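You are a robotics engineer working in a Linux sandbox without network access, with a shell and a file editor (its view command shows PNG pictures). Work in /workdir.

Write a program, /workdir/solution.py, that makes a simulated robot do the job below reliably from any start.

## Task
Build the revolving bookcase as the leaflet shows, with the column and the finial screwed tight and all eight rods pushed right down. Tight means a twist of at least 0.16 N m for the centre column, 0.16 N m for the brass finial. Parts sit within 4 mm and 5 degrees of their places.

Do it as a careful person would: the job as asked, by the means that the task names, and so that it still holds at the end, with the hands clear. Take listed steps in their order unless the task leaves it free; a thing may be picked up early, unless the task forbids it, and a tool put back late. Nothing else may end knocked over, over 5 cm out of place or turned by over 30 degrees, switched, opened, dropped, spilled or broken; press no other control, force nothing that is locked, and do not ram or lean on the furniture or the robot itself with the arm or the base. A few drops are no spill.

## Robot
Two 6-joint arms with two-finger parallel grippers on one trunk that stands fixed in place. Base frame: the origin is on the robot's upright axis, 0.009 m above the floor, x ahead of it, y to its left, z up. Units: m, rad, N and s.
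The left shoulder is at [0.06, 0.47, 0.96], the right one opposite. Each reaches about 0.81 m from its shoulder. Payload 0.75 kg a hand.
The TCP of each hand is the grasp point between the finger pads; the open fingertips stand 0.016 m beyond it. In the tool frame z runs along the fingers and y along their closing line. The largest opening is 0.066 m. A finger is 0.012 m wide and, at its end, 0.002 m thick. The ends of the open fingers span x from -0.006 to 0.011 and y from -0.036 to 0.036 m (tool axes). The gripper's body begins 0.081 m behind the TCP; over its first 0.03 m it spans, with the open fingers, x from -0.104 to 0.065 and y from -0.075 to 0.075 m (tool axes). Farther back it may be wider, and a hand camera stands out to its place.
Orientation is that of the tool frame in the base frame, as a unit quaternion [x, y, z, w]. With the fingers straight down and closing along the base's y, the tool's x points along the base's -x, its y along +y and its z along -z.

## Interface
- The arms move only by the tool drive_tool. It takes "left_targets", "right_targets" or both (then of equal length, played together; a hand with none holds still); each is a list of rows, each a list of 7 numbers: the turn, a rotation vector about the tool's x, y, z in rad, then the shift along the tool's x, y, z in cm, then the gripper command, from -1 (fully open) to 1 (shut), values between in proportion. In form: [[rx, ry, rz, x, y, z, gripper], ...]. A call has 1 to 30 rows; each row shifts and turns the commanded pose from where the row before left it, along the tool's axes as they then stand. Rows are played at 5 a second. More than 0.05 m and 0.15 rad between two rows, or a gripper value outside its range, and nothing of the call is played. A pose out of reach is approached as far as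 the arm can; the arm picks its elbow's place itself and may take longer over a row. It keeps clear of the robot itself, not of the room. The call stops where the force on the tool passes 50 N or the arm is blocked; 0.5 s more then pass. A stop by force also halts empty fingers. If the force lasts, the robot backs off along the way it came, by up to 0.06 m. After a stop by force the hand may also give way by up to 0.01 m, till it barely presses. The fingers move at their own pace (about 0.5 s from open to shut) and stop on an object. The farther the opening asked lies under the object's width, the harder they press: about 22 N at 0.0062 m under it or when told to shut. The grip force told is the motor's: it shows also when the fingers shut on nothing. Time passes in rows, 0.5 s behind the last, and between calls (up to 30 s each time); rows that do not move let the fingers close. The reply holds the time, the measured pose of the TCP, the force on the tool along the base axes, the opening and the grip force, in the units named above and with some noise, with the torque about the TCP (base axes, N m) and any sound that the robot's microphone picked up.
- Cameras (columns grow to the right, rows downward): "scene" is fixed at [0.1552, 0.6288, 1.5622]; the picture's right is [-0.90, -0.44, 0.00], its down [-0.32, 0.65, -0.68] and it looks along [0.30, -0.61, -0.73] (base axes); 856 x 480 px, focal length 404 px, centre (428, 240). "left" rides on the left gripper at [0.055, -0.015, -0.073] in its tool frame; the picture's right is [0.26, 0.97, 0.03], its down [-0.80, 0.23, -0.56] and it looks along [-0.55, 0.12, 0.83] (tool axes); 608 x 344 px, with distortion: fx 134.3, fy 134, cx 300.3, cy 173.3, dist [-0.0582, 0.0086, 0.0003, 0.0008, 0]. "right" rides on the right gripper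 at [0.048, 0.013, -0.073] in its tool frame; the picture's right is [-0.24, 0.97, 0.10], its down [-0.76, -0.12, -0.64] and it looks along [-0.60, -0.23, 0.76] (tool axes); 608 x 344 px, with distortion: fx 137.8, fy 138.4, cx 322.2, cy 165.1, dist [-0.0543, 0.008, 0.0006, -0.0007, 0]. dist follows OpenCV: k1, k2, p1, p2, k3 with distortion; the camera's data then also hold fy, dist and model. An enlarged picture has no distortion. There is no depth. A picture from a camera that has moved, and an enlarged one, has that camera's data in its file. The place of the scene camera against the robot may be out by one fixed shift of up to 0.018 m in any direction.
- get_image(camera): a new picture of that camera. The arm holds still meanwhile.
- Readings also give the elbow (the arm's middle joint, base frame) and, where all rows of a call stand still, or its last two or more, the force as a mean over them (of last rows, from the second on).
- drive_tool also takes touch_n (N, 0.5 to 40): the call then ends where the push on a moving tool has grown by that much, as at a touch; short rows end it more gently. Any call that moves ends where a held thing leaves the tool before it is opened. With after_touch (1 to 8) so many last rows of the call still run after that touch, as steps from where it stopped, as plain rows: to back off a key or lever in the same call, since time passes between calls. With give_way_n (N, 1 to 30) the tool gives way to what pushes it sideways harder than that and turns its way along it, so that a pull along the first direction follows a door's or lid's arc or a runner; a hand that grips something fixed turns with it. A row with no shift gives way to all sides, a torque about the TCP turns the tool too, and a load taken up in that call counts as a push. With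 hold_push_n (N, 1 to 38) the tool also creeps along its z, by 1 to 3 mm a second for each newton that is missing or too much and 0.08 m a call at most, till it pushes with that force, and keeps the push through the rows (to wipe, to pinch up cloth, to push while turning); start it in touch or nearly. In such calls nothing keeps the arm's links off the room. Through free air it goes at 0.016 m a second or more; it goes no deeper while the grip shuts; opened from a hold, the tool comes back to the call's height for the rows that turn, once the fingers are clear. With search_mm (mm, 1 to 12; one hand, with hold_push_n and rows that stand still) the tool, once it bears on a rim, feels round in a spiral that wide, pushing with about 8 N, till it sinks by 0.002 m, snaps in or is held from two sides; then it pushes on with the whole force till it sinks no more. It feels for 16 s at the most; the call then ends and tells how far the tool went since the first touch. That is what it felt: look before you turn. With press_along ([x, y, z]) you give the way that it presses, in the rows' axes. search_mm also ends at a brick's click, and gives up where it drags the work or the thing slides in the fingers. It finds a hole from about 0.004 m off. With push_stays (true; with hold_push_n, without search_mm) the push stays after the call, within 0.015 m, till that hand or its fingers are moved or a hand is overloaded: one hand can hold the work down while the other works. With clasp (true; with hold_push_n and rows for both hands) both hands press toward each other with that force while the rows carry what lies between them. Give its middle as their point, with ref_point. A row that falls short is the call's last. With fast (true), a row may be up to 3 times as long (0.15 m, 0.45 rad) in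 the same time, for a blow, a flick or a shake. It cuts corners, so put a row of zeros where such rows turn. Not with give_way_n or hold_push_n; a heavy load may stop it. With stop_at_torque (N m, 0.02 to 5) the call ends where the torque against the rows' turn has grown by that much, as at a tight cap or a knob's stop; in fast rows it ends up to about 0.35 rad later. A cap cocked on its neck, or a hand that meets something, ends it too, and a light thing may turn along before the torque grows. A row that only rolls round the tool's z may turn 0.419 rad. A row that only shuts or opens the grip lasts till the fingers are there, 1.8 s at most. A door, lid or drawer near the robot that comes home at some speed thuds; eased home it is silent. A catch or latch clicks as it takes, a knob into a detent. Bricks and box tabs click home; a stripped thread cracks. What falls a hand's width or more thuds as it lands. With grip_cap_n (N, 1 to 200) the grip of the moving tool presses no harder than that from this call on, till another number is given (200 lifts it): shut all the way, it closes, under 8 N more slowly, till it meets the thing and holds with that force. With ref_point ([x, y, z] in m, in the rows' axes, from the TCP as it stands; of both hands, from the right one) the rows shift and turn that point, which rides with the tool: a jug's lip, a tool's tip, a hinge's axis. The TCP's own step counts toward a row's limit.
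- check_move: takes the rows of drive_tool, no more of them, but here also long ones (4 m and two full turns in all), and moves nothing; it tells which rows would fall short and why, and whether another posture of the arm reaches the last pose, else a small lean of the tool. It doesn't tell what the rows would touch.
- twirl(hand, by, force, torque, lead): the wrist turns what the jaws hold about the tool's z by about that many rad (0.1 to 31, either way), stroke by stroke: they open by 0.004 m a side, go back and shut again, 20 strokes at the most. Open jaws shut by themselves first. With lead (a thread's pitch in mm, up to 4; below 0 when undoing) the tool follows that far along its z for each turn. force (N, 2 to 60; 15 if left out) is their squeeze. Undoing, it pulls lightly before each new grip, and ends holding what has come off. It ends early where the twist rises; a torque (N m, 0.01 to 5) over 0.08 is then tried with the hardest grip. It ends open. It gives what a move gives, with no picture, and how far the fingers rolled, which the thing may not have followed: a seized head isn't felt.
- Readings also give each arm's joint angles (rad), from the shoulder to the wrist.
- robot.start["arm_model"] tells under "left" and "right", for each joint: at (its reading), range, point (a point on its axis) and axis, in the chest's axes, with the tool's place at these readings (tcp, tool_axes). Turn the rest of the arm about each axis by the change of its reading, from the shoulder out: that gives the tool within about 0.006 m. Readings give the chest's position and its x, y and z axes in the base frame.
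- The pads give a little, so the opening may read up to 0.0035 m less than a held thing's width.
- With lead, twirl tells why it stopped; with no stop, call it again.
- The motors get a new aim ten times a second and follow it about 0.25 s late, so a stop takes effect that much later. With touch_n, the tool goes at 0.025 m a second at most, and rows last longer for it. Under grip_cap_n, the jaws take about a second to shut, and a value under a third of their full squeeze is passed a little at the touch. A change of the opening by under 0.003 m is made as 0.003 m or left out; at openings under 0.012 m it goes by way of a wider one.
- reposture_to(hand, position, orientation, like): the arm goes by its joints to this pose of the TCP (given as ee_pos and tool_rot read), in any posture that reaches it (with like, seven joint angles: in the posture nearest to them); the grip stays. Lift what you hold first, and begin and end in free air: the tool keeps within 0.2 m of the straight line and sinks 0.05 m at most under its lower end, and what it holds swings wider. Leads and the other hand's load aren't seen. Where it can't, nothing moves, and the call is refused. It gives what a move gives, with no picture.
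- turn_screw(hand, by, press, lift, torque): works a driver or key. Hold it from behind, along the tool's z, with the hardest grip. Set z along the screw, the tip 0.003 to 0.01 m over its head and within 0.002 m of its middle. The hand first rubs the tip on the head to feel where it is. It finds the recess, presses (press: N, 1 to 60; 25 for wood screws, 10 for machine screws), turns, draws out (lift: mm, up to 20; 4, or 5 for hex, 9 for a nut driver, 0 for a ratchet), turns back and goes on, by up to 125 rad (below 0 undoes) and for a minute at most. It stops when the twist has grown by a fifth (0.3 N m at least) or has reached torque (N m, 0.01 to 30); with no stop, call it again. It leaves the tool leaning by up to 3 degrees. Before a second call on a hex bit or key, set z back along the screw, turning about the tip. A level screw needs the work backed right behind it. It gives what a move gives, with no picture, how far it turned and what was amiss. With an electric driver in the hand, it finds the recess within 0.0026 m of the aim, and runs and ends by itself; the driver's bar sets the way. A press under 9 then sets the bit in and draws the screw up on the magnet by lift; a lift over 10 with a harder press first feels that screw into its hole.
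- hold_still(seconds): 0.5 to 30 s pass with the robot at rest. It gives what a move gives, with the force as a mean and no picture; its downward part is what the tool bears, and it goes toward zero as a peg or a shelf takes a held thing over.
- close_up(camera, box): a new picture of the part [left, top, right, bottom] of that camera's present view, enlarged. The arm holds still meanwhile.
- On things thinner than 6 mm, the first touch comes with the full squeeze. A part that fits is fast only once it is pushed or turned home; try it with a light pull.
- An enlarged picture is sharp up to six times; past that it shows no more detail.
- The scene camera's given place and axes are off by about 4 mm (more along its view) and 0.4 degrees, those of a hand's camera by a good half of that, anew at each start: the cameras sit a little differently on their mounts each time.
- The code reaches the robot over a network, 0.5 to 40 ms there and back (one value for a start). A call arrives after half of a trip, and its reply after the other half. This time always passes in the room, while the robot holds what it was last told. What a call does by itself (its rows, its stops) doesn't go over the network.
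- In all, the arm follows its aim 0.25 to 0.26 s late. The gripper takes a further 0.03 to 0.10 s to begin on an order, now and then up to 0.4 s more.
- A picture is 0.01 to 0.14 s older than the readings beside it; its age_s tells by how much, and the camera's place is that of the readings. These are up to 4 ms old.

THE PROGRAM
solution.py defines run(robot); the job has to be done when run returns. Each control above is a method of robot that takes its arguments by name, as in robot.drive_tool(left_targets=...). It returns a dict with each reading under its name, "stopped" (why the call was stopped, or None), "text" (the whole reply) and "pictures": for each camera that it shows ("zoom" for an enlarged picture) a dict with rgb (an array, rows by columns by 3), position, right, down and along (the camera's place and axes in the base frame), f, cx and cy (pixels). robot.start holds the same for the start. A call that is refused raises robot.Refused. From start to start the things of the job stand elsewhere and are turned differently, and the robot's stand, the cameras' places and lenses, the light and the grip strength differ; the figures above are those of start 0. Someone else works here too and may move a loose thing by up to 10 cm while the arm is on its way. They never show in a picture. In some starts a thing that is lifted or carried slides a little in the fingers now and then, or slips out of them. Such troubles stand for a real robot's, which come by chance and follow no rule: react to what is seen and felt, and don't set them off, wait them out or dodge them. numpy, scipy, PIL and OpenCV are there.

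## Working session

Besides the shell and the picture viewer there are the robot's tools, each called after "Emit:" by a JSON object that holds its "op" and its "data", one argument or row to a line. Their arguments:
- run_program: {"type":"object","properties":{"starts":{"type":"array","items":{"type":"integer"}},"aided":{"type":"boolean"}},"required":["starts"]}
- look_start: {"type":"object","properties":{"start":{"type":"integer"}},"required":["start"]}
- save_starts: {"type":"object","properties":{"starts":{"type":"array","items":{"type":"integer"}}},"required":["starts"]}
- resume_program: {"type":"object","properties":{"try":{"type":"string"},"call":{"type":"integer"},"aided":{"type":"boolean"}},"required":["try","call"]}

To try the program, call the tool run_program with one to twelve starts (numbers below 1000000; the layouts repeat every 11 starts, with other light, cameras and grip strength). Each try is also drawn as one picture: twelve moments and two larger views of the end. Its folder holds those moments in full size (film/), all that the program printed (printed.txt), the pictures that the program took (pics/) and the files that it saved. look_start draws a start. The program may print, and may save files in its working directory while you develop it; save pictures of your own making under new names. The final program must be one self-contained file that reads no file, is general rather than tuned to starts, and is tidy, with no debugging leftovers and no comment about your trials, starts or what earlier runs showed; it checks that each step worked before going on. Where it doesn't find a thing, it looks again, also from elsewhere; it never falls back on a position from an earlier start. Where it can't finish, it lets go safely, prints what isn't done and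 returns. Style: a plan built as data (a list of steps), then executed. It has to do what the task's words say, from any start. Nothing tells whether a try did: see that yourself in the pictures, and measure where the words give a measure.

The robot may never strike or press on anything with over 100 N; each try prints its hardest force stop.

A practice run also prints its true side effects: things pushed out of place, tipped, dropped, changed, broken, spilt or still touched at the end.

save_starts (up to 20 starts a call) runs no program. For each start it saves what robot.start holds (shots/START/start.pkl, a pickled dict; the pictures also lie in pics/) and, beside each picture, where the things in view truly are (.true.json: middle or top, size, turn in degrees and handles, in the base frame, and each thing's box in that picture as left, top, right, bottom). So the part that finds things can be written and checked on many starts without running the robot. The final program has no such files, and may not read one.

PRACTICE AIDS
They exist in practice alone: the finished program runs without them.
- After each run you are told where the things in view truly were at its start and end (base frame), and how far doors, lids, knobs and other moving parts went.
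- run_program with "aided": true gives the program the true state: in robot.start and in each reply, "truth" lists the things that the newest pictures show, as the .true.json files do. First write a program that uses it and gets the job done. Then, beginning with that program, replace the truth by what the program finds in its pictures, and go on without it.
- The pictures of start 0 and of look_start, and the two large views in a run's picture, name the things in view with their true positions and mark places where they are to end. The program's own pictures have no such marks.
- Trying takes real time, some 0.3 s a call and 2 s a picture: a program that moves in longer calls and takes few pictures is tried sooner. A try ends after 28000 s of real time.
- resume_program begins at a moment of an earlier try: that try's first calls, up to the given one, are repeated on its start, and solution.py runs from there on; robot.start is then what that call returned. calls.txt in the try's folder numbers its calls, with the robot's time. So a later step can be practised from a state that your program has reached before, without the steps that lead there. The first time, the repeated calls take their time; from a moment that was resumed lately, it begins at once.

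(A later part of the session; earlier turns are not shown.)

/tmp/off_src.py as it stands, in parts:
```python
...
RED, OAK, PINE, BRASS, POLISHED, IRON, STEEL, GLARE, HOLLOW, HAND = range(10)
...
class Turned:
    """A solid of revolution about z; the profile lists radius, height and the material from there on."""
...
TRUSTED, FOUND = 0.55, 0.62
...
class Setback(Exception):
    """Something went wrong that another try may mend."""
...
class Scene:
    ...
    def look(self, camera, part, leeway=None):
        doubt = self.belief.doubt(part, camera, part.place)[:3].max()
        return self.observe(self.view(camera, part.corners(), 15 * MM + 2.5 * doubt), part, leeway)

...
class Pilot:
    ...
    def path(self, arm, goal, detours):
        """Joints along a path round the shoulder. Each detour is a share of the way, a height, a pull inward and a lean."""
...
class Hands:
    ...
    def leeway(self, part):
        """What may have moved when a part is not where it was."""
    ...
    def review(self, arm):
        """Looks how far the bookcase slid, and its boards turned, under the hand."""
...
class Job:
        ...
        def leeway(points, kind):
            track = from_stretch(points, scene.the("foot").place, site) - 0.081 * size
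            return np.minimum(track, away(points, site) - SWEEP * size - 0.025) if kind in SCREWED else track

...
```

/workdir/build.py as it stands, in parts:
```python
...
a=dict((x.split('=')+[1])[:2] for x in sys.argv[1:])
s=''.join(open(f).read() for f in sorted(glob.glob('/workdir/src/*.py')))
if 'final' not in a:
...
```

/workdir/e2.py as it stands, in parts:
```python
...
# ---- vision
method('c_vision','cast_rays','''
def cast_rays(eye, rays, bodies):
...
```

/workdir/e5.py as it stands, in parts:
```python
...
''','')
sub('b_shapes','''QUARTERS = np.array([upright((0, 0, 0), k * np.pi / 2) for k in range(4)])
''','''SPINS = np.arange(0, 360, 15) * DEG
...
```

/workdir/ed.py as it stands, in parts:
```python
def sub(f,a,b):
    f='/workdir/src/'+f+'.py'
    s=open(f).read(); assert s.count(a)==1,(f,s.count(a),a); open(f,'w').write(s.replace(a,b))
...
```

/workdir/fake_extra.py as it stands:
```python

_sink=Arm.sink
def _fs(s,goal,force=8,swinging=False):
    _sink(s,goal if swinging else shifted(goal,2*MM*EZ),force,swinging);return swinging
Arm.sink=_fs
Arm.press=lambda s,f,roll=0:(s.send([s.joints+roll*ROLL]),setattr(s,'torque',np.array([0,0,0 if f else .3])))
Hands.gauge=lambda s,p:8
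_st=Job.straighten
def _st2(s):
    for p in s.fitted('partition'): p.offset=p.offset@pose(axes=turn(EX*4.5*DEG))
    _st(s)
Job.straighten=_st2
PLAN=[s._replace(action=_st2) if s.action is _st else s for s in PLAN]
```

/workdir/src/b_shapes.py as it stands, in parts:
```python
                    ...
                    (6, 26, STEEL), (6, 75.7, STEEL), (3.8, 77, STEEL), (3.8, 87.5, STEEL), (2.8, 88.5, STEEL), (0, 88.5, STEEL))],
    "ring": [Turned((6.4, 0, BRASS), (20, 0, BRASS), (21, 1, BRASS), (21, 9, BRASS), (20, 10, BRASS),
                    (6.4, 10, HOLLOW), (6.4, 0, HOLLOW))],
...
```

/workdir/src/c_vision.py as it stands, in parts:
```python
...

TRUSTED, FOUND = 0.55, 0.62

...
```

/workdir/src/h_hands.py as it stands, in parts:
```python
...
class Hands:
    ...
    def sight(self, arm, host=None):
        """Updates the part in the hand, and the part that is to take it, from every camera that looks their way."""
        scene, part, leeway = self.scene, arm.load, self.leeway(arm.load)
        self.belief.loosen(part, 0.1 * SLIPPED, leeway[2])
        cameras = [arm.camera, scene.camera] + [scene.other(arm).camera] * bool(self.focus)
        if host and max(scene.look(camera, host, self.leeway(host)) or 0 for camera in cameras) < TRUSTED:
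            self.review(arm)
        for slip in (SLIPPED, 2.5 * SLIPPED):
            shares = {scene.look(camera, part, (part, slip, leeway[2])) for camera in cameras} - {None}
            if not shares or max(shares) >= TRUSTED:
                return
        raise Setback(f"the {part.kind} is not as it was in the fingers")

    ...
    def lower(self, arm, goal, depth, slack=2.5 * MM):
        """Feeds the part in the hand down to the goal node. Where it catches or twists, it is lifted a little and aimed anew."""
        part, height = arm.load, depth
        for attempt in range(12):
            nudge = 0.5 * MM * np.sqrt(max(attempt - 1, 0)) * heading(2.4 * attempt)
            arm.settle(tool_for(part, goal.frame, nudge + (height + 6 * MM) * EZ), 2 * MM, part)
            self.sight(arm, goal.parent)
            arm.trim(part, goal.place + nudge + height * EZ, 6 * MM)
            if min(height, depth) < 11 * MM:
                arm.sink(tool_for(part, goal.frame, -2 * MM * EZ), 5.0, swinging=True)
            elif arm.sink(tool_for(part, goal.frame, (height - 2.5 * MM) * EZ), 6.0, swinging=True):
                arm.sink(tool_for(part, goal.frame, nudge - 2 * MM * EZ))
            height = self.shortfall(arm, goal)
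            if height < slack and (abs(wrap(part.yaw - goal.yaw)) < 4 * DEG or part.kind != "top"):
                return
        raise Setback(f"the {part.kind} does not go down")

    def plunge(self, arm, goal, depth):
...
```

```bash
cd /workdir && cat > /tmp/e1.py <<'E'
import sys; sys.path.insert(0,'/workdir')
from ed import *
sub('b_shapes','''[Turned((6.4, 0, BRASS), (20, 0, BRASS), (21, 1, BRASS), (21, 9, BRASS), (20, 10, BRASS),''','''[Turned((6.4, 0, POLISHED), (20, 0, POLISHED), (21, 1, POLISHED), (21, 9, POLISHED), (20, 10, BRASS),''')
sub('c_vision','TRUSTED, FOUND = 0.55, 0.62','DOUBTFUL, TRUSTED, FOUND = 0.42, 0.55, 0.62')
sub('h_hands','''        if host and max(scene.look(camera, host, self.leeway(host)) or 0 for camera in cameras) < TRUSTED:
            self.review(arm)
''','''        # Too little shows of the foot or the column to tell from it that the whole bookcase has slid.
        play = host and host.kind not in ("foot", "column") and self.leeway(host)
        if host and max(scene.look(camera, host, play) or 0 for camera in cameras) < TRUSTED:
            self.review(arm)
''')
sub('h_hands','''        raise Setback(f"the {part.kind} is not as it was in the fingers")''','''        if max(shares) < DOUBTFUL:
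            raise Setback(f"the {part.kind} is not as it was in the fingers")''')
sub('h_hands','''                return
        raise Setback(f"the {part.kind} does not go down")''','''                return
            if attempt % 3 == 2:
                self.review(arm)
        raise Setback(f"the {part.kind} does not go down")''')
E
cat ed.py; python3 /tmp/e1.py; cat build.py; cat z_dev.py
```

```text
def sub(f,a,b):
    f='/workdir/src/'+f+'.py'
    s=open(f).read(); assert s.count(a)==1,(f,s.count(a),a); open(f,'w').write(s.replace(a,b))
def method(f,name,text):
    """replace def/class `name` (with its indentation) by text"""
    import re
    f='/workdir/src/'+f+'.py';s=open(f).read()
    m=list(re.finditer(r'^( *)(def|class) '+name+r'\b',s,re.M));assert len(m)==1,(name,len(m));m=m[0]
    e=re.compile(r'\n+(?= {0,%d}\S)'%len(m.group(1))).search(s,m.end())
    open(f,'w').write(s[:m.start()]+text.strip('\n')+(s[e.start():] if e else '\n'))
"""build.py [final] [last=N] [ck=path] [loose=N setbacks allowed] [first=step] [rec: recover first] [x=extra.py]"""
import sys,glob,base64,zlib
a=dict((x.split('=')+[1])[:2] for x in sys.argv[1:])
s=''.join(open(f).read() for f in sorted(glob.glob('/workdir/src/*.py')))
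if 'final' not in a:
    s+=open('/workdir/z_dev.py').read()
    s+='\nLAST=%s\nSTRICT=%s\nRESUME=%r\n'%(a.get('last',99),'%s\nFIRST=%s'%(a.get('loose',0),a.get('first',0)),base64.b64encode(zlib.compress(open(a['ck'],'rb').read())) if 'ck' in a else None)
    if 'rec' in a: s+='D.resumed=True\n'
    if 'x' in a: s+=open(a['x']).read()
compile(s,'solution.py','exec')
open('/workdir/solution.py','w').write(s)


# ================================================================ development only
import pickle, time, traceback, os, base64, zlib, io
np.set_printoptions(precision=1, suppress=True, linewidth=220, legacy='1.25')
class D: setbacks = 0; calls = 0; t = 0; log = None; data = []; view = None; im = None; last = None; hist = []; quiet = None; resumed = False
class Abort(BaseException): pass
def log(*a):
    print('[%d]' % D.calls, *a, file=D.log); D.log.flush()
class Pk(pickle.Pickler):
    def persistent_id(s, o):
        if isinstance(o, type) and globals().get(o.__name__) is o and o.__name__ not in ('Rotation', 'ConvexHull'): return o.__name__
        if type(o) is list:
            for k, v in SHAPES.items():
                if v is o: return 'SHAPES[%r]' % k
class Upk(pickle.Unpickler):
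    def persistent_load(s, n): return OldHandle if n == 'Handle' else eval(n)
class OldHandle:
    def __new__(c, *a): return Handle(*(a[:2] + a[3:] if len(a) == 6 else a))
def checkpoint(i, job):
    with open('ck%04d.pkl' % D.calls, 'wb') as f: Pk(f).dump((i, D.calls, job))
def mm(v): return np.round(np.asarray(v) * 1000, 1)
class Proxy:
    def __getattr__(s, n):
        if n.startswith('__'): raise AttributeError(n)
        f = getattr(D.robot, n)
        if n in ('start', 'Refused'): return f
        def g(**k):
            D.calls += 1
            r = f(**k); D.t = r.get('time', D.t)
            if n not in ('close_up', 'get_image'):
                D.last = r
                std = ('ee_pos', 'tool_rot', 'ft_force', 'mean force', 'wrist_torque', 'gripper_width', 'grasp_force', 'joint angles', '_elbow', 'chest', 'joints allow', 'time:')
                x = [l for l in r['text'].split('\n') if l and not any(q in l for q in std)]
                if x or n != 'drive_tool': log('  !', n, {a: b for a, b in k.items() if 'targets' not in a}, x)
            return r
        return g
def wrapm(cls, name, before=None, after=None):
    f = getattr(cls, name)
    def g(s, *a, **k):
        c = before(s, *a, **k) if before else None
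        r = f(s, *a, **k)
        if after: after(s, r, c, *a, **k)
        return r
    setattr(cls, name, g)
def _obs(s, r, c, view, part, leeway=None):
    if view is None: return log('   obs', part.kind, 'out of sight')
    d = gap(part.frame, c)
    with open('obs.pkl', 'ab') as f: Pk(f).dump(dict(n=D.calls, k=view.k, cam=view.camera.name, gains=view.camera.gains, frame=view.frame, f=view.f, part=part.twin(part.frame), on=getattr(part.parent, 'kind', 'table' if part.parent is s.table else 'hand'), cov=s.belief.sighting(part, view.camera)[1], r=r, screens=[(b.kind, b.frame.astype('f4'), b.size) for b in s.screens(view.camera, part)]))
    log('   obs', view.camera.name, part.kind, 'hidden' if r is None else '%.2f' % r, ' '.join('(%.2f n%d s%.1f)' % x for x in D.hist), mm(d[:3]), d[3:] / DEG)
    if D.view is not view: D.view, D.im = view, np.clip(view.rgb, 0, 255).astype(np.uint8)[:, :, ::-1].copy()
    e = Edges(view, part, s.screens(view.camera, part), 7)
    for p, kd in zip(e.pixels, e.kind):
        cv2.circle(D.im, tuple(int(x) for x in np.round(p * 16)), 14, [(0, 255, 0), (0, 255, 160), (255, 255, 0), (255, 0, 255)][int(kd)] if (r or 0) >= TRUSTED else (0, 0, 255), -1, cv2.LINE_AA, 4)
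    cv2.putText(D.im, str(D.calls), (4, 18), 0, 0.6, (0, 255, 255), 2)
    cv2.imwrite('o%04d.jpg' % D.calls, D.im, [1, 85])
D.k = 0
wrapm(View, '__init__', lambda s, *a: (setattr(s, 'k', D.k), setattr(D, 'k', D.k + 1)))
def _pre(s, view, part, leeway=None):
    D.hist = []; return part.frame.copy()
wrapm(Scene, 'observe', _pre, _obs)
wrapm(Scene, 'fit', None, lambda s, r, c, *a: D.hist.append((r.support, r.count, r.surprise)))
wrapm(Scene, 'search', None, lambda s, r, c, b, *a, **k: log(' search', b.kind, *[('%.2f' % r.support, mm(r.found.place), round(r.found.yaw / DEG), round(tilt(r.found.frame) / DEG), round(r.found.size, 3)) for r in r[:2]]))
wrapm(Arm, 'send', lambda s, *a, **k: s.aim.copy(), lambda s, r, c, *a, **k: D.data.append(dict(n=D.calls, h=s.name, before=c, aim=s.aim.copy(), q=s.joints.copy(), f=s.force, tq=D.last[s.name + '_wrist_torque'], w=s.width, load=s.load and s.load.kind)))
wrapm(Arm, 'glide', None, lambda s, r, c, goal, *a, **k: D.quiet is None and log('  glide', s.name, mm(goal[:3, 3]), 'miss', mm(s.miss(goal, s.load and s.load.place)), gap(goal, s.tool.frame)[3:] / DEG, 'F', s.force, 'w', mm(s.width), '' if k.get('free', True) else 'contact'))
wrapm(Arm, 'trim', lambda *a, **k: D.calls, lambda s, r, c, rider, target, *a, **k: log('  trim', D.calls - c, 'off', mm(rider.place - target)))
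wrapm(Arm, 'sink', lambda s, *a, **k: (setattr(D, 'quiet', []), s.push), lambda s, r, c, goal, *a, **k: (log('  sink', r, k, 'miss', mm(s.miss(goal, s.load and s.load.place)), 'push %.0f' % c[1], [round(x) for x in D.quiet], 'F', s.force), setattr(D, 'quiet', None)))
wrapm(Arm, 'follow', None, lambda s, *a, **k: D.quiet is not None and D.quiet.append(s.push))
wrapm(Arm, 'jaws', lambda s, *a, **k: s.tool.place, lambda s, r, c, *a, **k: log('  jaws', s.name, mm(s.width), 'moved', mm(s.tool.place - c), 'F', s.force))
wrapm(Pilot, 'travel', lambda *a, **k: time.process_time(), lambda s, r, c, arm, goal, *a, **k: log(' travel', arm.name, mm(goal[:3, 3]), 'miss', mm(arm.miss(goal)), 'q', np.round(arm.joints / DEG), 'cpu %.1f' % (time.process_time() - c)))
wrapm(Hands, 'seize', lambda s, part, r: log(' take', part.kind, mm(part.place), r.arm.name, round(r.cost, 2), 'dir', np.round(100 * r.hold[:3, 2]), mm(r.hold[:3, 3])))
wrapm(Hands, 'revolve', lambda s, parts, a: log(' revolve %.0f' % (a / DEG)))
wrapm(Arm, 'press', lambda s, *a, **k: s.tool.place, lambda s, r, c, *a, **k: log('  press', np.array(a), 'moved', mm(s.tool.place - c), 'F', s.force, 'twist', s.torque[2]))
wrapm(Arm, 'yields', lambda s: s.force, lambda s, r, c: r and log('  YIELDS', c))
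wrapm(Hands, 'release', lambda s, move, goal, *a: log('  release at', mm(move.arm.load.place - goal.place), 'tilt %.1f' % (tilt(move.arm.load.frame) / DEG)))
wrapm(Hands, 'examine', None, lambda s, r, c, p: log('  examined', p.kind, mm(p.offset[:3, 3] / p.size), 'tilt %.1f' % (tilt(p.frame) / DEG)))
def upgrade(job):
    job.__dict__.setdefault('wanted', None)
    for a in job.scene.arms: a.__dict__.setdefault('torque', np.zeros(3))
    if not hasattr(job.hands, 'posts'):
        job.hands.posts = {}; job.hands.focus = None if job.hands.site is None else (job.hands.site + np.outer([0.06, 0.22], EZ), job.scene.parts)
    job.__dict__.setdefault('berth', None); job.hands.__dict__.setdefault('lost', None); job.hands.__dict__.setdefault('girth', 0.01); job.hands.__dict__.setdefault('fumbled', [])
    if job.hands.focus and len(job.hands.focus) == 2: job.hands.focus += (0.3,)
    if not hasattr(job.scene, 'mapped'):
        m = np.zeros(FINE_GRID.shape[:2], bool)
        if job.bare is not None: m[np.rint((job.bare[:, 1] + .8) / .004).astype(int), np.rint((job.bare[:, 0] - .17) / .004).astype(int)] = 1
        job.scene.mapped = grown(m, 8)
def state(job):
    log('STATE size %.4f table %.1f' % (job.belief.size, 1000 * job.scene.height), 'site', job.site is not None and mm(job.site))
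    for p in job.scene.parts:
        log('  part', p.kind, mm(p.place), 'yaw %.1f tilt %.1f' % (p.yaw / DEG, tilt(p.frame) / DEG), 'on', getattr(p.parent, 'kind', '-'), mm(p.offset[:3, 3] / job.belief.size))
def traced(i, step):
    def act(job, *a):
        if D.resumed: D.resumed = False; raise Setback('resumed')
        log('STEP', i, step.title, 't %.0f cpu %.0f' % (D.t, time.process_time())); D.job = job
        checkpoint(i, job)
        try: return step.action(job, *a)
        except Setback as e:
            log('SETBACK', e, ' <- '.join(f.name for f in traceback.extract_tb(e.__traceback__)[::-1] if f.name != 'g'))
            checkpoint(i, job)
            D.setbacks += 1
            if D.setbacks > STRICT: raise Abort(str(e))
            raise
        except Exception:
            log('BUG', traceback.format_exc()); checkpoint(i, job); raise
    return step._replace(action=act)
_run, _Job = run, Job
def run(robot):
    global PLAN
    D.robot, D.log, first = robot, open('log.txt', 'w'), 0
    if RESUME:
        first, D.calls, job = Upk(io.BytesIO(zlib.decompress(base64.b64decode(RESUME)))).load()
        Job.__init__ = lambda s, r: s.__dict__.update(job.__dict__)
        D.job = job; upgrade(job)
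    if FIRST: first = FIRST
    if 'extra' in globals() or LAST < 99: Job.stand_down = lambda s: 0
    PLAN = [traced(i, s) for i, s in enumerate(PLAN)][first:LAST]
    try:
        _run(Proxy())
        if 'extra' in globals(): extra(D.job)
    except (Exception, Abort) as e:
        log(traceback.format_exc()); print('FAILED', repr(e))
    finally:
        checkpoint(first + len(PLAN), D.job) if not os.path.exists('ck%04d.pkl' % D.calls) else 0
        state(D.job); pickle.dump(D.data, open('data.pkl', 'wb')); log('END t %.0f cpu %.0f' % (D.t, time.process_time()))
wrapm(Hands, 'right', lambda s, part: (lambda r: log(' right', mm(part.place), r.arm.name, round(r.cost, 2), 'dir', np.round(100 * (part.frame @ r.hold)[:3, 2]), mm(r.hold[:3, 3]), 'q', np.round(r.arm.linkage.solve(part.frame @ r.hold) / DEG)))(s.flank(part)))
wrapm(Hands, 'gauge', None, lambda s, r, c, p, *a: log('  gauged', p.kind, mm(p.offset[:3, 3] / p.size), 'tilt %.1f' % (tilt(p.offset) / DEG)))
wrapm(Hands, 'shortfall', None, lambda s, r, c, *a: log('  shortfall', mm(r)))
wrapm(Hands, 'review', None, lambda s, r, c, *a: len(s.boards) > 1 and log('  skew %.1f' % (D.job.skew / DEG)))
_recover = Job.recover
def _rec(job):
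    try: _recover(job)
    except Exception as e:
        log('SETBACK in recover' if isinstance(e, Setback) else 'BUG ' + traceback.format_exc(), e, ' <- '.join(f.name for f in traceback.extract_tb(e.__traceback__)[::-1] if f.name != 'g'))
        D.setbacks += 3
        if D.setbacks > STRICT: raise Abort(str(e))
        raise
Job.recover = _rec
def _sk(s, sought, tiles, *a, **k):
    if k.get('fallen'):
        with open('seek%04d.pkl' % D.calls, 'wb') as f: Pk(f).dump((D.job, sought, [(v.k, v.camera.name, v.frame, v.f, c) for v, c in tiles]))
    return time.process_time()
wrapm(Scene, 'search', _sk, lambda s, r, c, *a, **k: k and log(' search cpu %.0f' % (time.process_time() - c)))
wrapm(Job, 'relay', lambda s, part, *a: log(' relay', part.kind))
wrapm(Job, 'stow', lambda s, part, *a: log(' stow', part.kind))
```

```bash
cd /workdir && cat fk.sh; grep -n "runs/\|load(" fake.py | head; df -h /workdir | tail -1; du -s runs/* | awk '{split($2,a,"[/_]"); s[a[2]]+=$1} END {for(k in s) printf "%s:%dM ", k, s[k]/1000}' | tr ' ' '\n' | sort | tr '\n' ' '
```

```text
#!/bin/bash
cd /workdir; (timeout 550 python3 fake.py ck/s{0,1,2,3,4}/ck0000.pkl & timeout 550 python3 fake.py ck/s{5,7,8,9,10}/ck0000.pkl; wait)
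26:    first,D.calls,job=Upk(open('/workdir/'+ck,'rb')).load()
/dev/vda        252G   21G   61G  26% /
002:5M 003:18M 004:6M 005:412M 006:25M 007:51M 008:5M 009:5M 010:270M 011:8M 012:10M 013:44M 014:104M 015:5M 016:5M 017:15M 018:146M 019:22M 020:5M 021:21M 022:31M 023:54M 024:139M 025:230M 026:75M 027:122M 028:264M 029:3535M 030:194M 031:143M 032:604M 033:4159M 034:108M 035:65M 036:5M 037:9M 038:36M 039:4944M 040:3588M 
```

```bash
cd /workdir && for d in runs/029_* runs/033_*; do rm -rf $d/pics; find $d -name 'o*.jpg' -delete; done; ./fk.sh 2>&1 | tail -14; python3 build.py loose=30 && cp -r src bak/src_041
```

```text
ck/s0/ck0000.pkl ok 750 cpu 44 [338.8  32.  735.8]
ck/s1/ck0000.pkl ok 761 cpu 40 [352.7  40.  738.8]
ck/s2/ck0000.pkl ok 751 cpu 32 [339.2  32.  737.5]
ck/s3/ck0000.pkl ok 738 cpu 41 [335.8  28.  737.1]
ck/s4/ck0000.pkl ok 739 cpu 39 [338.5  32.  736.8]
ck/s5/ck0000.pkl ok 822 cpu 35 [340.5  32.  736.5]
ck/s7/ck0000.pkl ok 745 cpu 44 [351.3  40.  738.1]
ck/s8/ck0000.pkl ok 738 cpu 44 [346.4  36.  736.6]
ck/s9/ck0000.pkl ok 751 cpu 41 [341.9  32.  738.3]
ck/s10/ck0000.pkl ok 759 cpu 46 [340.1  32.  737.1]
```

Emit:
{"op": "run_program", "data": {
  "starts": [406,495,496,497,498,499,500,501,502,503,504,505]
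}}

```text
start 406: the program ran to its end; ended at 2986 s after 2020 calls; force stops 0; side effects: none; picture: runs/041_start406/film.png
truly, at the start (base frame, m): bookcase foot middle [0.534, -0.046, 0.774], turned 46.0 degrees; bearing ring middle [0.254, 0.04, 0.735], turned 62.0 degrees; grooved shelf middle [0.373, 0.274, 0.75], turned -76.0 degrees; partition middle [0.563, 0.374, 0.816], turned -93.0 degrees; partition middle [0.61, 0.372, 0.816], turned -93.0 degrees; partition middle [0.556, 0.236, 0.816], turned -93.0 degrees; partition middle [0.604, 0.233, 0.816], turned -93.0 degrees; top board middle [0.366, -0.375, 0.744], turned -101.0 degrees; gallery rod middle [0.539, -0.246, 0.83], turned -85.0 degrees; gallery rod middle [0.585, -0.243, 0.83], turned -85.0 degrees; gallery rod middle [0.543, -0.296, 0.83], turned -85.0 degrees; gallery rod middle [0.589, -0.292, 0.83], turned -85.0 degrees; gallery rod middle [0.547, -0.345, 0.83], turned -85.0 degrees; gallery rod middle [0.593, -0.342, 0.83], turned -85.0 degrees; gallery rod middle [0.552, -0.395, 0.83], turned -85.0 degrees; gallery rod middle [0.597, -0.391, 0.83], turned -85.0 degrees
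truly, at the end (base frame, m): bookcase foot middle [0.344, 0.041, 0.774], turned 41.0 degrees; bearing ring middle [0.344, 0.041, 0.761], turned 96.0 degrees; grooved shelf middle [0.344, 0.041, 0.786], turned -21.0 degrees; partition middle [0.294, 0.033, 0.854], turned -21.0 degrees; partition middle [0.394, 0.049, 0.854], turned 159.0 degrees; partition middle [0.336, 0.092, 0.854], turned -111.0 degrees; partition middle [0.353, -0.009, 0.854], turned 69.0 degrees; top board middle [0.344, 0.041, 0.949], turned 159.0 degrees; gallery rod middle [0.47, 0.098, 0.868], turned -168.0 degrees; gallery rod middle [0.219, -0.015, 0.868], turned 11.0 degrees; gallery rod middle [0.455, 0.06, 0.868], turned 172.0 degrees; gallery rod middle [0.234, 0.023, 0.868], turned -3.0 degrees; gallery rod middle [0.363, -0.07, 0.868], turned 84.0 degrees; gallery rod middle [0.288, 0.167, 0.868], turned -80.0 degrees; gallery rod middle [0.401, -0.084, 0.868], turned 101.0 degrees; gallery rod middle [0.326, 0.152, 0.868], turned -97.0 degrees
make room: the column is not where it was
The bookcase is built.

start 495: the program ran to its end; ended at 3465 s after 2243 calls; force stops 0; side effects: none; picture: runs/041_start495/film.png
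truly, at the start (base frame, m): bookcase foot middle [0.53, -0.109, 0.774], turned 161.0 degrees; bearing ring middle [0.274, -0.015, 0.735], turned -139.0 degrees; grooved shelf middle [0.351, 0.274, 0.75], turned -85.0 degrees; partition middle [0.539, 0.309, 0.815], turned -80.0 degrees; partition middle [0.585, 0.318, 0.815], turned -80.0 degrees; partition middle [0.563, 0.175, 0.815], turned -80.0 degrees; partition middle [0.609, 0.183, 0.815], turned -80.0 degrees; top board middle [0.333, -0.352, 0.744], turned -92.0 degrees; gallery rod middle [0.514, -0.269, 0.828], turned -77.0 degrees; gallery rod middle [0.558, -0.259, 0.828], turned -77.0 degrees; gallery rod middle [0.525, -0.316, 0.828], turned -77.0 degrees; gallery rod middle [0.569, -0.306, 0.828], turned -77.0 degrees; gallery rod middle [0.537, -0.364, 0.828], turned -77.0 degrees; gallery rod middle [0.58, -0.354, 0.828], turned -77.0 degrees; gallery rod middle [0.548, -0.412, 0.828], turned -77.0 degrees; gallery rod middle [0.591, -0.401, 0.828], turned -77.0 degrees
truly, at the end (base frame, m): bookcase foot middle [0.343, 0.041, 0.774], turned 151.0 degrees; bearing ring middle [0.343, 0.041, 0.761], turned 80.0 degrees; grooved shelf middle [0.343, 0.041, 0.785], turned -147.0 degrees; partition middle [0.321, -0.004, 0.852], turned 33.0 degrees; partition middle [0.299, 0.063, 0.852], turned -57.0 degrees; partition middle [0.366, 0.085, 0.852], turned -147.0 degrees; partition middle [0.388, 0.018, 0.852], turned 123.0 degrees; top board middle [0.343, 0.041, 0.945], turned -148.0 degrees; gallery rod middle [0.372, 0.173, 0.866], turned -115.0 degrees; gallery rod middle [0.314, -0.091, 0.866], turned 76.0 degrees; gallery rod middle [0.441, -0.01, 0.866], turned 135.0 degrees;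 gallery rod middle [0.211, 0.07, 0.866], turned -22.0 degrees; gallery rod middle [0.475, 0.011, 0.866], turned -161.0 degrees; gallery rod middle [0.245, 0.091, 0.866], turned -23.0 degrees; gallery rod middle [0.394, 0.139, 0.866], turned -108.0 degrees; gallery rod middle [0.292, -0.058, 0.866], turned 76.0 degrees
make room: the finial is not where it was
The bookcase is built.

start 496: the program ran to its end; ended at 3088 s after 2099 calls; force stops 0; side effects: none; picture: runs/041_start496/film.png
truly, at the start (base frame, m): bookcase foot middle [0.453, 0.025, 0.782], turned -102.0 degrees; bearing ring middle [0.293, 0.059, 0.741], turned -9.0 degrees; grooved shelf middle [0.358, 0.34, 0.757], turned -86.0 degrees; partition middle [0.512, 0.407, 0.827], turned -87.0 degrees; partition middle [0.562, 0.41, 0.827], turned -87.0 degrees; partition middle [0.52, 0.26, 0.827], turned -87.0 degrees; partition middle [0.57, 0.263, 0.827], turned -87.0 degrees; top board middle [0.408, -0.282, 0.751], turned 16.0 degrees; gallery rod middle [0.578, -0.121, 0.841], turned -93.0 degrees; gallery rod middle [0.626, -0.123, 0.841], turned -93.0 degrees; gallery rod middle [0.575, -0.173, 0.841], turned -93.0 degrees; gallery rod middle [0.623, -0.176, 0.841], turned -93.0 degrees; gallery rod middle [0.572, -0.226, 0.841], turned -93.0 degrees; gallery rod middle [0.621, -0.228, 0.841], turned -93.0 degrees; gallery rod middle [0.57, -0.278, 0.841], turned -93.0 degrees; gallery rod middle [0.618, -0.281, 0.841], turned -93.0 degrees
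truly, at the end (base frame, m): bookcase foot middle [0.352, 0.041, 0.782], turned -102.0 degrees; bearing ring middle [0.352, 0.041, 0.768], turned -173.0 degrees; grooved shelf middle [0.352, 0.041, 0.795], turned 67.0 degrees; partition middle [0.345, 0.094, 0.867], turned -113.0 degrees; partition middle [0.406, 0.047, 0.867], turned 157.0 degrees; partition middle [0.359, -0.012, 0.867], turned 67.0 degrees; partition middle [0.299, 0.034, 0.867], turned -23.0 degrees; top board middle [0.352, 0.041, 0.967], turned 157.0 degrees; gallery rod middle [0.298, 0.176, 0.882], turned -99.0 degrees; gallery rod middle [0.217, -0.014, 0.882], turned -9.0 degrees; gallery rod middle [0.488, 0.096, 0.882], turned 168.0 degrees; gallery rod middle [0.234, 0.026, 0.882], turned -23.0 degrees; gallery rod middle [0.407, -0.094, 0.882], turned 83.0 degrees; gallery rod middle [0.337, 0.159, 0.882], turned -100.0 degrees; gallery rod middle [0.367, -0.078, 0.882], turned 66.0 degrees; gallery rod middle [0.471, 0.056, 0.882], turned 169.0 degrees
make room: the finial is not where it was
The bookcase is built.

start 497: the program ran to its end; ended at 3500 s after 2269 calls; force stops 0; side effects: none; picture: runs/041_start497/film.png
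truly, at the start (base frame, m): bookcase foot middle [0.545, -0.105, 0.776], turned -130.0 degrees; bearing ring middle [0.424, -0.283, 0.738], turned 14.0 degrees; grooved shelf middle [0.413, 0.197, 0.752], turned -99.0 degrees; partition middle [0.605, 0.239, 0.817], turned -84.0 degrees; partition middle [0.652, 0.244, 0.817], turned -84.0 degrees; partition middle [0.62, 0.104, 0.817], turned -84.0 degrees; partition middle [0.666, 0.109, 0.817], turned -84.0 degrees; top board middle [0.394, -0.455, 0.746], turned -93.0 degrees; gallery rod middle [0.573, -0.291, 0.83], turned -98.0 degrees; gallery rod middle [0.617, -0.297, 0.83], turned -98.0 degrees; gallery rod middle [0.566, -0.339, 0.83], turned -98.0 degrees; gallery rod middle [0.61, -0.345, 0.83], turned -98.0 degrees; gallery rod middle [0.559, -0.387, 0.83], turned -98.0 degrees; gallery rod middle [0.603, -0.393, 0.83], turned -98.0 degrees; gallery rod middle [0.552, -0.435, 0.83], turned -98.0 degrees; gallery rod middle [0.596, -0.441, 0.83], turned -98.0 degrees
truly, at the end (base frame, m): bookcase foot middle [0.34, 0.04, 0.776], turned -149.0 degrees; bearing ring middle [0.34, 0.04, 0.763], turned -41.0 degrees; grooved shelf middle [0.34, 0.04, 0.787], turned -134.0 degrees; partition middle [0.292, 0.052, 0.854], turned -44.0 degrees; partition middle [0.352, 0.088, 0.854], turned -134.0 degrees; partition middle [0.388, 0.028, 0.854], turned 136.0 degrees; partition middle [0.328, -0.008, 0.854], turned 46.0 degrees; top board middle [0.339, 0.04, 0.946], turned -134.0 degrees; gallery rod middle [0.366, 0.146, 0.868], turned -134.0 degrees; gallery rod middle [0.205, 0.038, 0.868], turned -31.0 degrees; gallery rod middle [0.446, 0.013, 0.868], turned 133.0 degrees; gallery rod middle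 [0.232, 0.066, 0.868], turned -25.0 degrees; gallery rod middle [0.342, -0.095, 0.868], turned 58.0 degrees; gallery rod middle [0.337, 0.174, 0.868], turned -120.0 degrees; gallery rod middle [0.313, -0.067, 0.868], turned 59.0 degrees; gallery rod middle [0.474, 0.042, 0.868], turned 165.0 degrees
The bookcase is built.

start 498: the program ran to its end; ended at 3167 s after 2127 calls; force stops 0; side effects: none; picture: runs/041_start498/film.png
truly, at the start (base frame, m): bookcase foot middle [0.435, -0.101, 0.78], turned 0.0 degrees; bearing ring middle [0.492, 0.032, 0.743], turned -14.0 degrees; grooved shelf middle [0.357, 0.253, 0.757], turned -86.0 degrees; partition middle [0.509, 0.299, 0.819], turned -69.0 degrees; partition middle [0.551, 0.315, 0.819], turned -69.0 degrees; partition middle [0.555, 0.177, 0.819], turned -69.0 degrees; partition middle [0.597, 0.193, 0.819], turned -69.0 degrees; top board middle [0.379, -0.384, 0.751], turned -161.0 degrees; gallery rod middle [0.531, -0.262, 0.832], turned -81.0 degrees; gallery rod middle [0.574, -0.256, 0.832], turned -81.0 degrees; gallery rod middle [0.538, -0.309, 0.832], turned -81.0 degrees; gallery rod middle [0.581, -0.302, 0.832], turned -81.0 degrees; gallery rod middle [0.545, -0.355, 0.832], turned -81.0 degrees; gallery rod middle [0.588, -0.348, 0.832], turned -81.0 degrees; gallery rod middle [0.552, -0.401, 0.832], turned -81.0 degrees; gallery rod middle [0.595, -0.395, 0.832], turned -81.0 degrees
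truly, at the end (base frame, m): bookcase foot middle [0.345, 0.032, 0.78], turned -8.0 degrees; bearing ring middle [0.345, 0.032, 0.767], turned -124.0 degrees; grooved shelf middle [0.345, 0.031, 0.791], turned -144.0 degrees; partition middle [0.325, -0.013, 0.855], turned 36.0 degrees; partition middle [0.301, 0.051, 0.855], turned -54.0 degrees; partition middle [0.364, 0.075, 0.855], turned -144.0 degrees; partition middle [0.389, 0.012, 0.855], turned 126.0 degrees; top board middle [0.345, 0.031, 0.945], turned -54.0 degrees; gallery rod middle [0.365, 0.16, 0.869], turned -109.0 degrees; gallery rod middle [0.324, -0.097, 0.869], turned 68.0 degrees; gallery rod middle [0.387, 0.129, 0.869], turned -147.0 degrees; gallery rod middle [0.302, -0.066, 0.869], turned 36.0 degrees; gallery rod middle [0.442, -0.012, 0.869], turned 124.0 degrees; gallery rod middle [0.216, 0.052, 0.869], turned -42.0 degrees; gallery rod middle [0.473, 0.011, 0.869], turned 140.0 degrees; gallery rod middle [0.247, 0.075, 0.869], turned -53.0 degrees
everything in its place: the pictures do not show how the partition sits
The bookcase is built.

start 499: the program ran to its end; ended at 2992 s after 2118 calls; force stops 0; side effects: none; picture: runs/041_start499/film.png
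truly, at the start (base frame, m): bookcase foot middle [0.551, 0.019, 0.786], turned 8.0 degrees; bearing ring middle [0.343, 0.182, 0.748], turned -100.0 degrees; grooved shelf middle [0.418, 0.331, 0.763], turned -96.0 degrees; partition middle [0.608, 0.432, 0.826], turned -95.0 degrees; partition middle [0.654, 0.429, 0.826], turned -95.0 degrees; partition middle [0.597, 0.299, 0.826], turned -95.0 degrees; partition middle [0.643, 0.295, 0.826], turned -95.0 degrees; top board middle [0.356, -0.248, 0.757], turned -176.0 degrees; gallery rod middle [0.534, -0.215, 0.839], turned -93.0 degrees; gallery rod middle [0.577, -0.217, 0.839], turned -93.0 degrees; gallery rod middle [0.531, -0.263, 0.839], turned -93.0 degrees; gallery rod middle [0.575, -0.265, 0.839], turned -93.0 degrees; gallery rod middle [0.528, -0.31, 0.839], turned -93.0 degrees; gallery rod middle [0.572, -0.313, 0.839], turned -93.0 degrees; gallery rod middle [0.526, -0.358, 0.839], turned -93.0 degrees; gallery rod middle [0.57, -0.36, 0.839], turned -93.0 degrees
truly, at the end (base frame, m): bookcase foot middle [0.338, 0.035, 0.786], turned 5.0 degrees; bearing ring middle [0.338, 0.035, 0.773], turned 4.0 degrees; grooved shelf middle [0.338, 0.035, 0.797], turned 41.0 degrees; partition middle [0.384, 0.019, 0.862], turned 131.0 degrees; partition middle [0.292, 0.051, 0.862], turned -49.0 degrees; partition middle [0.322, -0.011, 0.862], turned 41.0 degrees; partition middle [0.354, 0.082, 0.862], turned -139.0 degrees; top board middle [0.338, 0.035, 0.954], turned -49.0 degrees; gallery rod middle [0.303, -0.067, 0.877], turned 42.0 degrees; gallery rod middle [0.236, 0.071, 0.877], turned -52.0 degrees; gallery rod middle [0.47, 0.026, 0.877], turned 129.0 degrees; gallery rod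 middle [0.206, 0.046, 0.877], turned -35.0 degrees; gallery rod middle [0.347, 0.167, 0.877], turned -133.0 degrees; gallery rod middle [0.329, -0.097, 0.877], turned 53.0 degrees; gallery rod middle [0.374, 0.138, 0.877], turned -124.0 degrees; gallery rod middle [0.441, 0.0, 0.877], turned 151.0 degrees
The bookcase is built.

start 500: the program ran to its end; ended at 3041 s after 2056 calls; force stops 0; side effects: none; picture: runs/041_start500/film.png
truly, at the start (base frame, m): bookcase foot middle [0.541, -0.154, 0.789], turned -99.0 degrees; bearing ring middle [0.383, -0.139, 0.751], turned -19.0 degrees; grooved shelf middle [0.367, 0.205, 0.766], turned -79.0 degrees; partition middle [0.597, 0.196, 0.83], turned -109.0 degrees; partition middle [0.641, 0.181, 0.83], turned -109.0 degrees; partition middle [0.553, 0.068, 0.83], turned -109.0 degrees; partition middle [0.597, 0.053, 0.83], turned -109.0 degrees; top board middle [0.391, -0.406, 0.76], turned -84.0 degrees; gallery rod middle [0.558, -0.291, 0.843], turned -96.0 degrees; gallery rod middle [0.602, -0.296, 0.843], turned -96.0 degrees; gallery rod middle [0.556, -0.338, 0.843], turned -96.0 degrees; gallery rod middle [0.597, -0.345, 0.843], turned -96.0 degrees; gallery rod middle [0.551, -0.389, 0.843], turned -96.0 degrees; gallery rod middle [0.592, -0.392, 0.843], turned -96.0 degrees; gallery rod middle [0.546, -0.434, 0.843], turned -96.0 degrees; gallery rod middle [0.588, -0.438, 0.843], turned -96.0 degrees
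truly, at the end (base frame, m): bookcase foot middle [0.346, 0.027, 0.789], turned -102.0 degrees; bearing ring middle [0.347, 0.027, 0.776], turned -109.0 degrees; grooved shelf middle [0.347, 0.028, 0.8], turned 159.0 degrees; partition middle [0.339, 0.077, 0.866], turned -111.0 degrees; partition middle [0.354, -0.021, 0.866], turned 69.0 degrees; partition middle [0.396, 0.035, 0.866], turned 159.0 degrees; partition middle [0.298, 0.02, 0.866], turned -21.0 degrees; top board middle [0.347, 0.027, 0.959], turned -21.0 degrees; gallery rod middle [0.33, 0.136, 0.881], turned -113.0 degrees; gallery rod middle [0.225, -0.026, 0.881], turned -8.0 degrees; gallery rod middle [0.455, 0.045, 0.881], turned 157.0 degrees; gallery rod middle [0.239, 0.011, 0.881], turned -4.0 degrees; gallery rod middle [0.364, -0.08, 0.881], turned 81.0 degrees; gallery rod middle [0.293, 0.15, 0.881], turned -97.0 degrees; gallery rod middle [0.401, -0.095, 0.881], turned 82.0 degrees; gallery rod middle [0.469, 0.082, 0.881], turned 174.0 degrees
partition 4 in its groove: the partition is not where it was
The bookcase is built.

start 501: the program ran to its end; ended at 3290 s after 2320 calls; force stops 0; side effects: none; picture: runs/041_start501/film.png
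truly, at the start (base frame, m): bookcase foot middle [0.507, 0.05, 0.781], turned -171.0 degrees; bearing ring middle [0.337, 0.051, 0.743], turned -158.0 degrees; grooved shelf middle [0.323, 0.388, 0.758], turned -88.0 degrees; partition middle [0.51, 0.408, 0.822], turned -87.0 degrees; partition middle [0.556, 0.411, 0.822], turned -87.0 degrees; partition middle [0.518, 0.273, 0.822], turned -87.0 degrees; partition middle [0.564, 0.276, 0.822], turned -87.0 degrees; top board middle [0.34, -0.238, 0.752], turned 93.0 degrees; gallery rod middle [0.493, -0.135, 0.835], turned -91.0 degrees; gallery rod middle [0.538, -0.136, 0.835], turned -91.0 degrees; gallery rod middle [0.492, -0.184, 0.835], turned -91.0 degrees; gallery rod middle [0.537, -0.185, 0.835], turned -91.0 degrees; gallery rod middle [0.491, -0.232, 0.835], turned -91.0 degrees; gallery rod middle [0.536, -0.233, 0.835], turned -91.0 degrees; gallery rod middle [0.491, -0.28, 0.835], turned -91.0 degrees; gallery rod middle [0.535, -0.281, 0.835], turned -91.0 degrees
truly, at the end (base frame, m): bookcase foot middle [0.338, 0.032, 0.781], turned -169.0 degrees; bearing ring middle [0.338, 0.032, 0.768], turned 177.0 degrees; grooved shelf middle [0.338, 0.032, 0.793], turned -118.0 degrees; partition middle [0.337, 0.081, 0.859], turned -118.0 degrees; partition middle [0.34, -0.017, 0.859], turned -118.0 degrees; partition middle [0.388, 0.033, 0.859], turned 152.0 degrees; partition middle [0.289, 0.03, 0.859], turned -28.0 degrees; top board middle [0.338, 0.033, 0.951], turned 61.0 degrees; gallery rod middle [0.467, 0.07, 0.873], turned 149.0 degrees; gallery rod middle [0.3, 0.161, 0.873], turned -109.0 degrees; gallery rod middle [0.375, -0.096, 0.873], turned 75.0 degrees; gallery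 rod middle [0.336, 0.142, 0.873], turned -122.0 degrees; gallery rod middle [0.228, 0.03, 0.873], turned -38.0 degrees; gallery rod middle [0.448, 0.035, 0.873], turned 150.0 degrees; gallery rod middle [0.209, -0.005, 0.873], turned -17.0 degrees; gallery rod middle [0.341, -0.077, 0.873], turned 52.0 degrees
make room: the column is not where it was
make room: stopped in row 8 (left hand): the held thing left the tool; the commanded pose is now the measured one
column screwed tight: stopped in row 15 (left hand): the held thing left the tool; the commanded pose is now the measured one
The bookcase is built.

start 502: the program ran to its end; ended at 3085 s after 2083 calls; force stops 0; side effects: none; picture: runs/041_start502/film.png
truly, at the start (base frame, m): bookcase foot middle [0.531, 0.0, 0.781], turned 80.0 degrees; bearing ring middle [0.268, -0.002, 0.74], turned 40.0 degrees; grooved shelf middle [0.357, 0.282, 0.755], turned -94.0 degrees; partition middle [0.525, 0.379, 0.825], turned -83.0 degrees; partition middle [0.575, 0.385, 0.825], turned -83.0 degrees; partition middle [0.544, 0.233, 0.825], turned -83.0 degrees; partition middle [0.594, 0.239, 0.825], turned -83.0 degrees; top board middle [0.298, -0.295, 0.749], turned -96.0 degrees; gallery rod middle [0.544, -0.232, 0.84], turned -99.0 degrees; gallery rod middle [0.592, -0.239, 0.84], turned -99.0 degrees; gallery rod middle [0.536, -0.284, 0.84], turned -99.0 degrees; gallery rod middle [0.584, -0.291, 0.84], turned -99.0 degrees; gallery rod middle [0.529, -0.336, 0.84], turned -99.0 degrees; gallery rod middle [0.576, -0.343, 0.84], turned -99.0 degrees; gallery rod middle [0.521, -0.387, 0.84], turned -99.0 degrees; gallery rod middle [0.568, -0.395, 0.84], turned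 -99.0 degrees
truly, at the end (base frame, m): bookcase foot middle [0.351, 0.032, 0.781], turned 62.0 degrees; bearing ring middle [0.351, 0.032, 0.767], turned 81.0 degrees; grooved shelf middle [0.352, 0.031, 0.793], turned 153.0 degrees; partition middle [0.298, 0.029, 0.865], turned -27.0 degrees; partition middle [0.349, 0.085, 0.865], turned 63.0 degrees; partition middle [0.406, 0.034, 0.865], turned 153.0 degrees; partition middle [0.354, -0.023, 0.865], turned 63.0 degrees; top board middle [0.351, 0.032, 0.965], turned 153.0 degrees; gallery rod middle [0.358, -0.087, 0.88], turned 65.0 degrees; gallery rod middle [0.233, 0.025, 0.88], turned -25.0 degrees; gallery rod middle [0.49, 0.077, 0.88], turned 168.0 degrees; gallery rod middle [0.213, -0.013, 0.88], turned -13.0 degrees; gallery rod middle [0.345, 0.151, 0.88], turned -114.0 degrees; gallery rod middle [0.396, -0.107, 0.88], turned 78.0 degrees; gallery rod middle [0.307, 0.17, 0.88], turned -85.0 degrees; gallery rod middle [0.47, 0.038, 0.88], turned 169.0 degrees
The bookcase is built.

start 503: the program ran to its end; ended at 3376 s after 2373 calls; force stops 0; side effects: none; picture: runs/041_start503/film.png
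truly, at the start (base frame, m): bookcase foot middle [0.536, -0.029, 0.784], turned -30.0 degrees; bearing ring middle [0.336, -0.144, 0.745], turned -148.0 degrees; grooved shelf middle [0.346, 0.267, 0.76], turned -90.0 degrees; partition middle [0.523, 0.365, 0.826], turned -88.0 degrees; partition middle [0.571, 0.366, 0.826], turned -88.0 degrees; partition middle [0.527, 0.225, 0.826], turned -88.0 degrees; partition middle [0.575, 0.226, 0.826], turned -88.0 degrees; top board middle [0.328, -0.32, 0.754], turned -86.0 degrees; gallery rod middle [0.498, -0.233, 0.84], turned -77.0 degrees; gallery rod middle [0.543, -0.223, 0.84], turned -77.0 degrees; gallery rod middle [0.509, -0.282, 0.84], turned -77.0 degrees; gallery rod middle [0.554, -0.272, 0.84], turned -77.0 degrees; gallery rod middle [0.52, -0.331, 0.84], turned -77.0 degrees; gallery rod middle [0.565, -0.321, 0.84], turned -77.0 degrees; gallery rod middle [0.531, -0.379, 0.84], turned -77.0 degrees; gallery rod middle [0.576, -0.369, 0.84], turned -77.0 degrees
truly, at the end (base frame, m): bookcase foot middle [0.35, 0.025, 0.784], turned -30.0 degrees; bearing ring middle [0.35, 0.025, 0.771], turned -24.0 degrees; grooved shelf middle [0.35, 0.025, 0.796], turned -166.0 degrees; partition middle [0.387, 0.061, 0.864], turned -166.0 degrees; partition middle [0.386, -0.012, 0.864], turned 104.0 degrees; partition middle [0.313, -0.011, 0.864], turned 14.0 degrees; partition middle [0.315, 0.062, 0.864], turned -76.0 degrees; top board middle [0.35, 0.025, 0.96], turned 14.0 degrees; gallery rod middle [0.431, 0.105, 0.879], turned -145.0 degrees; gallery rod middle [0.269, -0.054, 0.879], turned 30.0 degrees; gallery rod middle [0.421, 0.145, 0.879], turned -134.0 degrees; gallery rod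 middle [0.279, -0.095, 0.879], turned 49.0 degrees; gallery rod middle [0.271, 0.107, 0.879], turned -60.0 degrees; gallery rod middle [0.43, -0.056, 0.879], turned 121.0 degrees; gallery rod middle [0.231, 0.097, 0.879], turned -40.0 degrees; gallery rod middle [0.47, -0.046, 0.879], turned 141.0 degrees
make room: the column is not where it was
The bookcase is built.

start 504: the program ran to its end; ended at 3288 s after 2262 calls; force stops 0; side effects: none; picture: runs/041_start504/film.png
truly, at the start (base frame, m): bookcase foot middle [0.522, -0.013, 0.775], turned 5.0 degrees; bearing ring middle [0.36, 0.01, 0.736], turned 110.0 degrees; grooved shelf middle [0.405, 0.334, 0.751], turned -94.0 degrees; partition middle [0.566, 0.341, 0.817], turned -85.0 degrees; partition middle [0.613, 0.344, 0.817], turned -85.0 degrees; partition middle [0.577, 0.203, 0.817], turned -85.0 degrees; partition middle [0.624, 0.207, 0.817], turned -85.0 degrees; top board middle [0.383, -0.316, 0.745], turned 88.0 degrees; gallery rod middle [0.546, -0.178, 0.83], turned -91.0 degrees; gallery rod middle [0.591, -0.182, 0.83], turned -91.0 degrees; gallery rod middle [0.545, -0.227, 0.83], turned -91.0 degrees; gallery rod middle [0.591, -0.228, 0.83], turned -91.0 degrees; gallery rod middle [0.544, -0.276, 0.83], turned -91.0 degrees; gallery rod middle [0.59, -0.277, 0.83], turned -91.0 degrees; gallery rod middle [0.543, -0.325, 0.83], turned -91.0 degrees; gallery rod middle [0.588, -0.326, 0.83], turned -91.0 degrees
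truly, at the end (base frame, m): bookcase foot middle [0.356, 0.042, 0.775], turned -9.0 degrees; bearing ring middle [0.356, 0.042, 0.762], turned 71.0 degrees; grooved shelf middle [0.355, 0.042, 0.787], turned 78.0 degrees; partition middle [0.404, 0.057, 0.854], turned 167.0 degrees; partition middle [0.37, -0.006, 0.854], turned 77.0 degrees; partition middle [0.307, 0.027, 0.854], turned -12.0 degrees; partition middle [0.34, 0.09, 0.854], turned -102.0 degrees; top board middle [0.355, 0.042, 0.948], turned 168.0 degrees; gallery rod middle [0.39, -0.064, 0.869], turned 77.0 degrees; gallery rod middle [0.249, 0.007, 0.869], turned -15.0 degrees; gallery rod middle [0.471, 0.115, 0.869], turned 177.0 degrees; gallery rod middle [0.24, -0.031, 0.869], turned 3.0 degrees; gallery rod middle [0.282, 0.157, 0.869], turned -88.0 degrees; gallery rod middle [0.428, -0.073, 0.869], turned 90.0 degrees; gallery rod middle [0.321, 0.147, 0.869], turned -81.0 degrees; gallery rod middle [0.462, 0.076, 0.869], turned -178.0 degrees
make room: the finial is not as it was in the fingers
make room: the ring is not where it was
rod 7 pushed down: stopped in row 16 (right hand): the held thing left the tool; the commanded pose is now the measured one
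finial screwed tight: stopped in row 15 (left hand): the held thing left the tool; the commanded pose is now the measured one
everything in its place: the pictures do not show how the partition sits
The bookcase is built.

start 505: the program ran to its end; ended at 3729 s after 2534 calls; force stops 0; side effects: none; picture: runs/041_start505/film.png
truly, at the start (base frame, m): bookcase foot middle [0.534, -0.046, 0.774], turned 46.0 degrees; bearing ring middle [0.254, 0.04, 0.735], turned 62.0 degrees; grooved shelf middle [0.373, 0.274, 0.75], turned -76.0 degrees; partition middle [0.563, 0.374, 0.816], turned -93.0 degrees; partition middle [0.61, 0.372, 0.816], turned -93.0 degrees; partition middle [0.556, 0.236, 0.816], turned -93.0 degrees; partition middle [0.604, 0.233, 0.816], turned -93.0 degrees; top board middle [0.366, -0.375, 0.744], turned -101.0 degrees; gallery rod middle [0.539, -0.246, 0.83], turned -85.0 degrees; gallery rod middle [0.585, -0.243, 0.83], turned -85.0 degrees; gallery rod middle [0.543, -0.296, 0.83], turned -85.0 degrees; gallery rod middle [0.589, -0.292, 0.83], turned -85.0 degrees; gallery rod middle [0.547, -0.345, 0.83], turned -85.0 degrees; gallery rod middle [0.593, -0.342, 0.83], turned -85.0 degrees; gallery rod middle [0.552, -0.395, 0.83], turned -85.0 degrees; gallery rod middle [0.597, -0.391, 0.83], turned -85.0 degrees
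truly, at the end (base frame, m): bookcase foot middle [0.347, 0.046, 0.774], turned 46.0 degrees; bearing ring middle [0.347, 0.046, 0.761], turned 5.0 degrees; grooved shelf middle [0.347, 0.046, 0.786], turned -66.0 degrees; partition middle [0.305, 0.077, 0.854], turned -66.0 degrees; partition middle [0.388, 0.016, 0.854], turned -66.0 degrees; partition middle [0.377, 0.087, 0.854], turned -156.0 degrees; partition middle [0.317, 0.005, 0.854], turned 24.0 degrees; top board middle [0.347, 0.047, 0.949], turned 24.0 degrees; gallery rod middle [0.395, 0.175, 0.868], turned -54.0 degrees; gallery rod middle [0.298, -0.082, 0.868], turned 58.0 degrees; gallery rod middle [0.255, 0.112, 0.868], turned -41.0 degrees; gallery rod middle [0.438, -0.019, 0.868], turned 130.0 degrees; gallery rod middle [0.218, 0.096, 0.868], turned -38.0 degrees; gallery rod middle [0.475, -0.002, 0.868], turned 125.0 degrees; gallery rod middle [0.281, -0.045, 0.868], turned 26.0 degrees; gallery rod middle [0.412, 0.138, 0.868], turned -136.0 degrees
rod 4 pushed down: stopped in row 13 (right hand): the held thing left the tool; the commanded pose is now the measured one
rod 6 pushed down: stopped in row 9 (right hand): the held thing left the tool; the commanded pose is now the measured one
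finial screwed tight: stopped in row 14 (left hand): the held thing left the tool; the commanded pose is now the measured one
finial screwed tight: stopped in row 11 (left hand): the held thing left the tool; the commanded pose is now the measured one
The bookcase is built.
```

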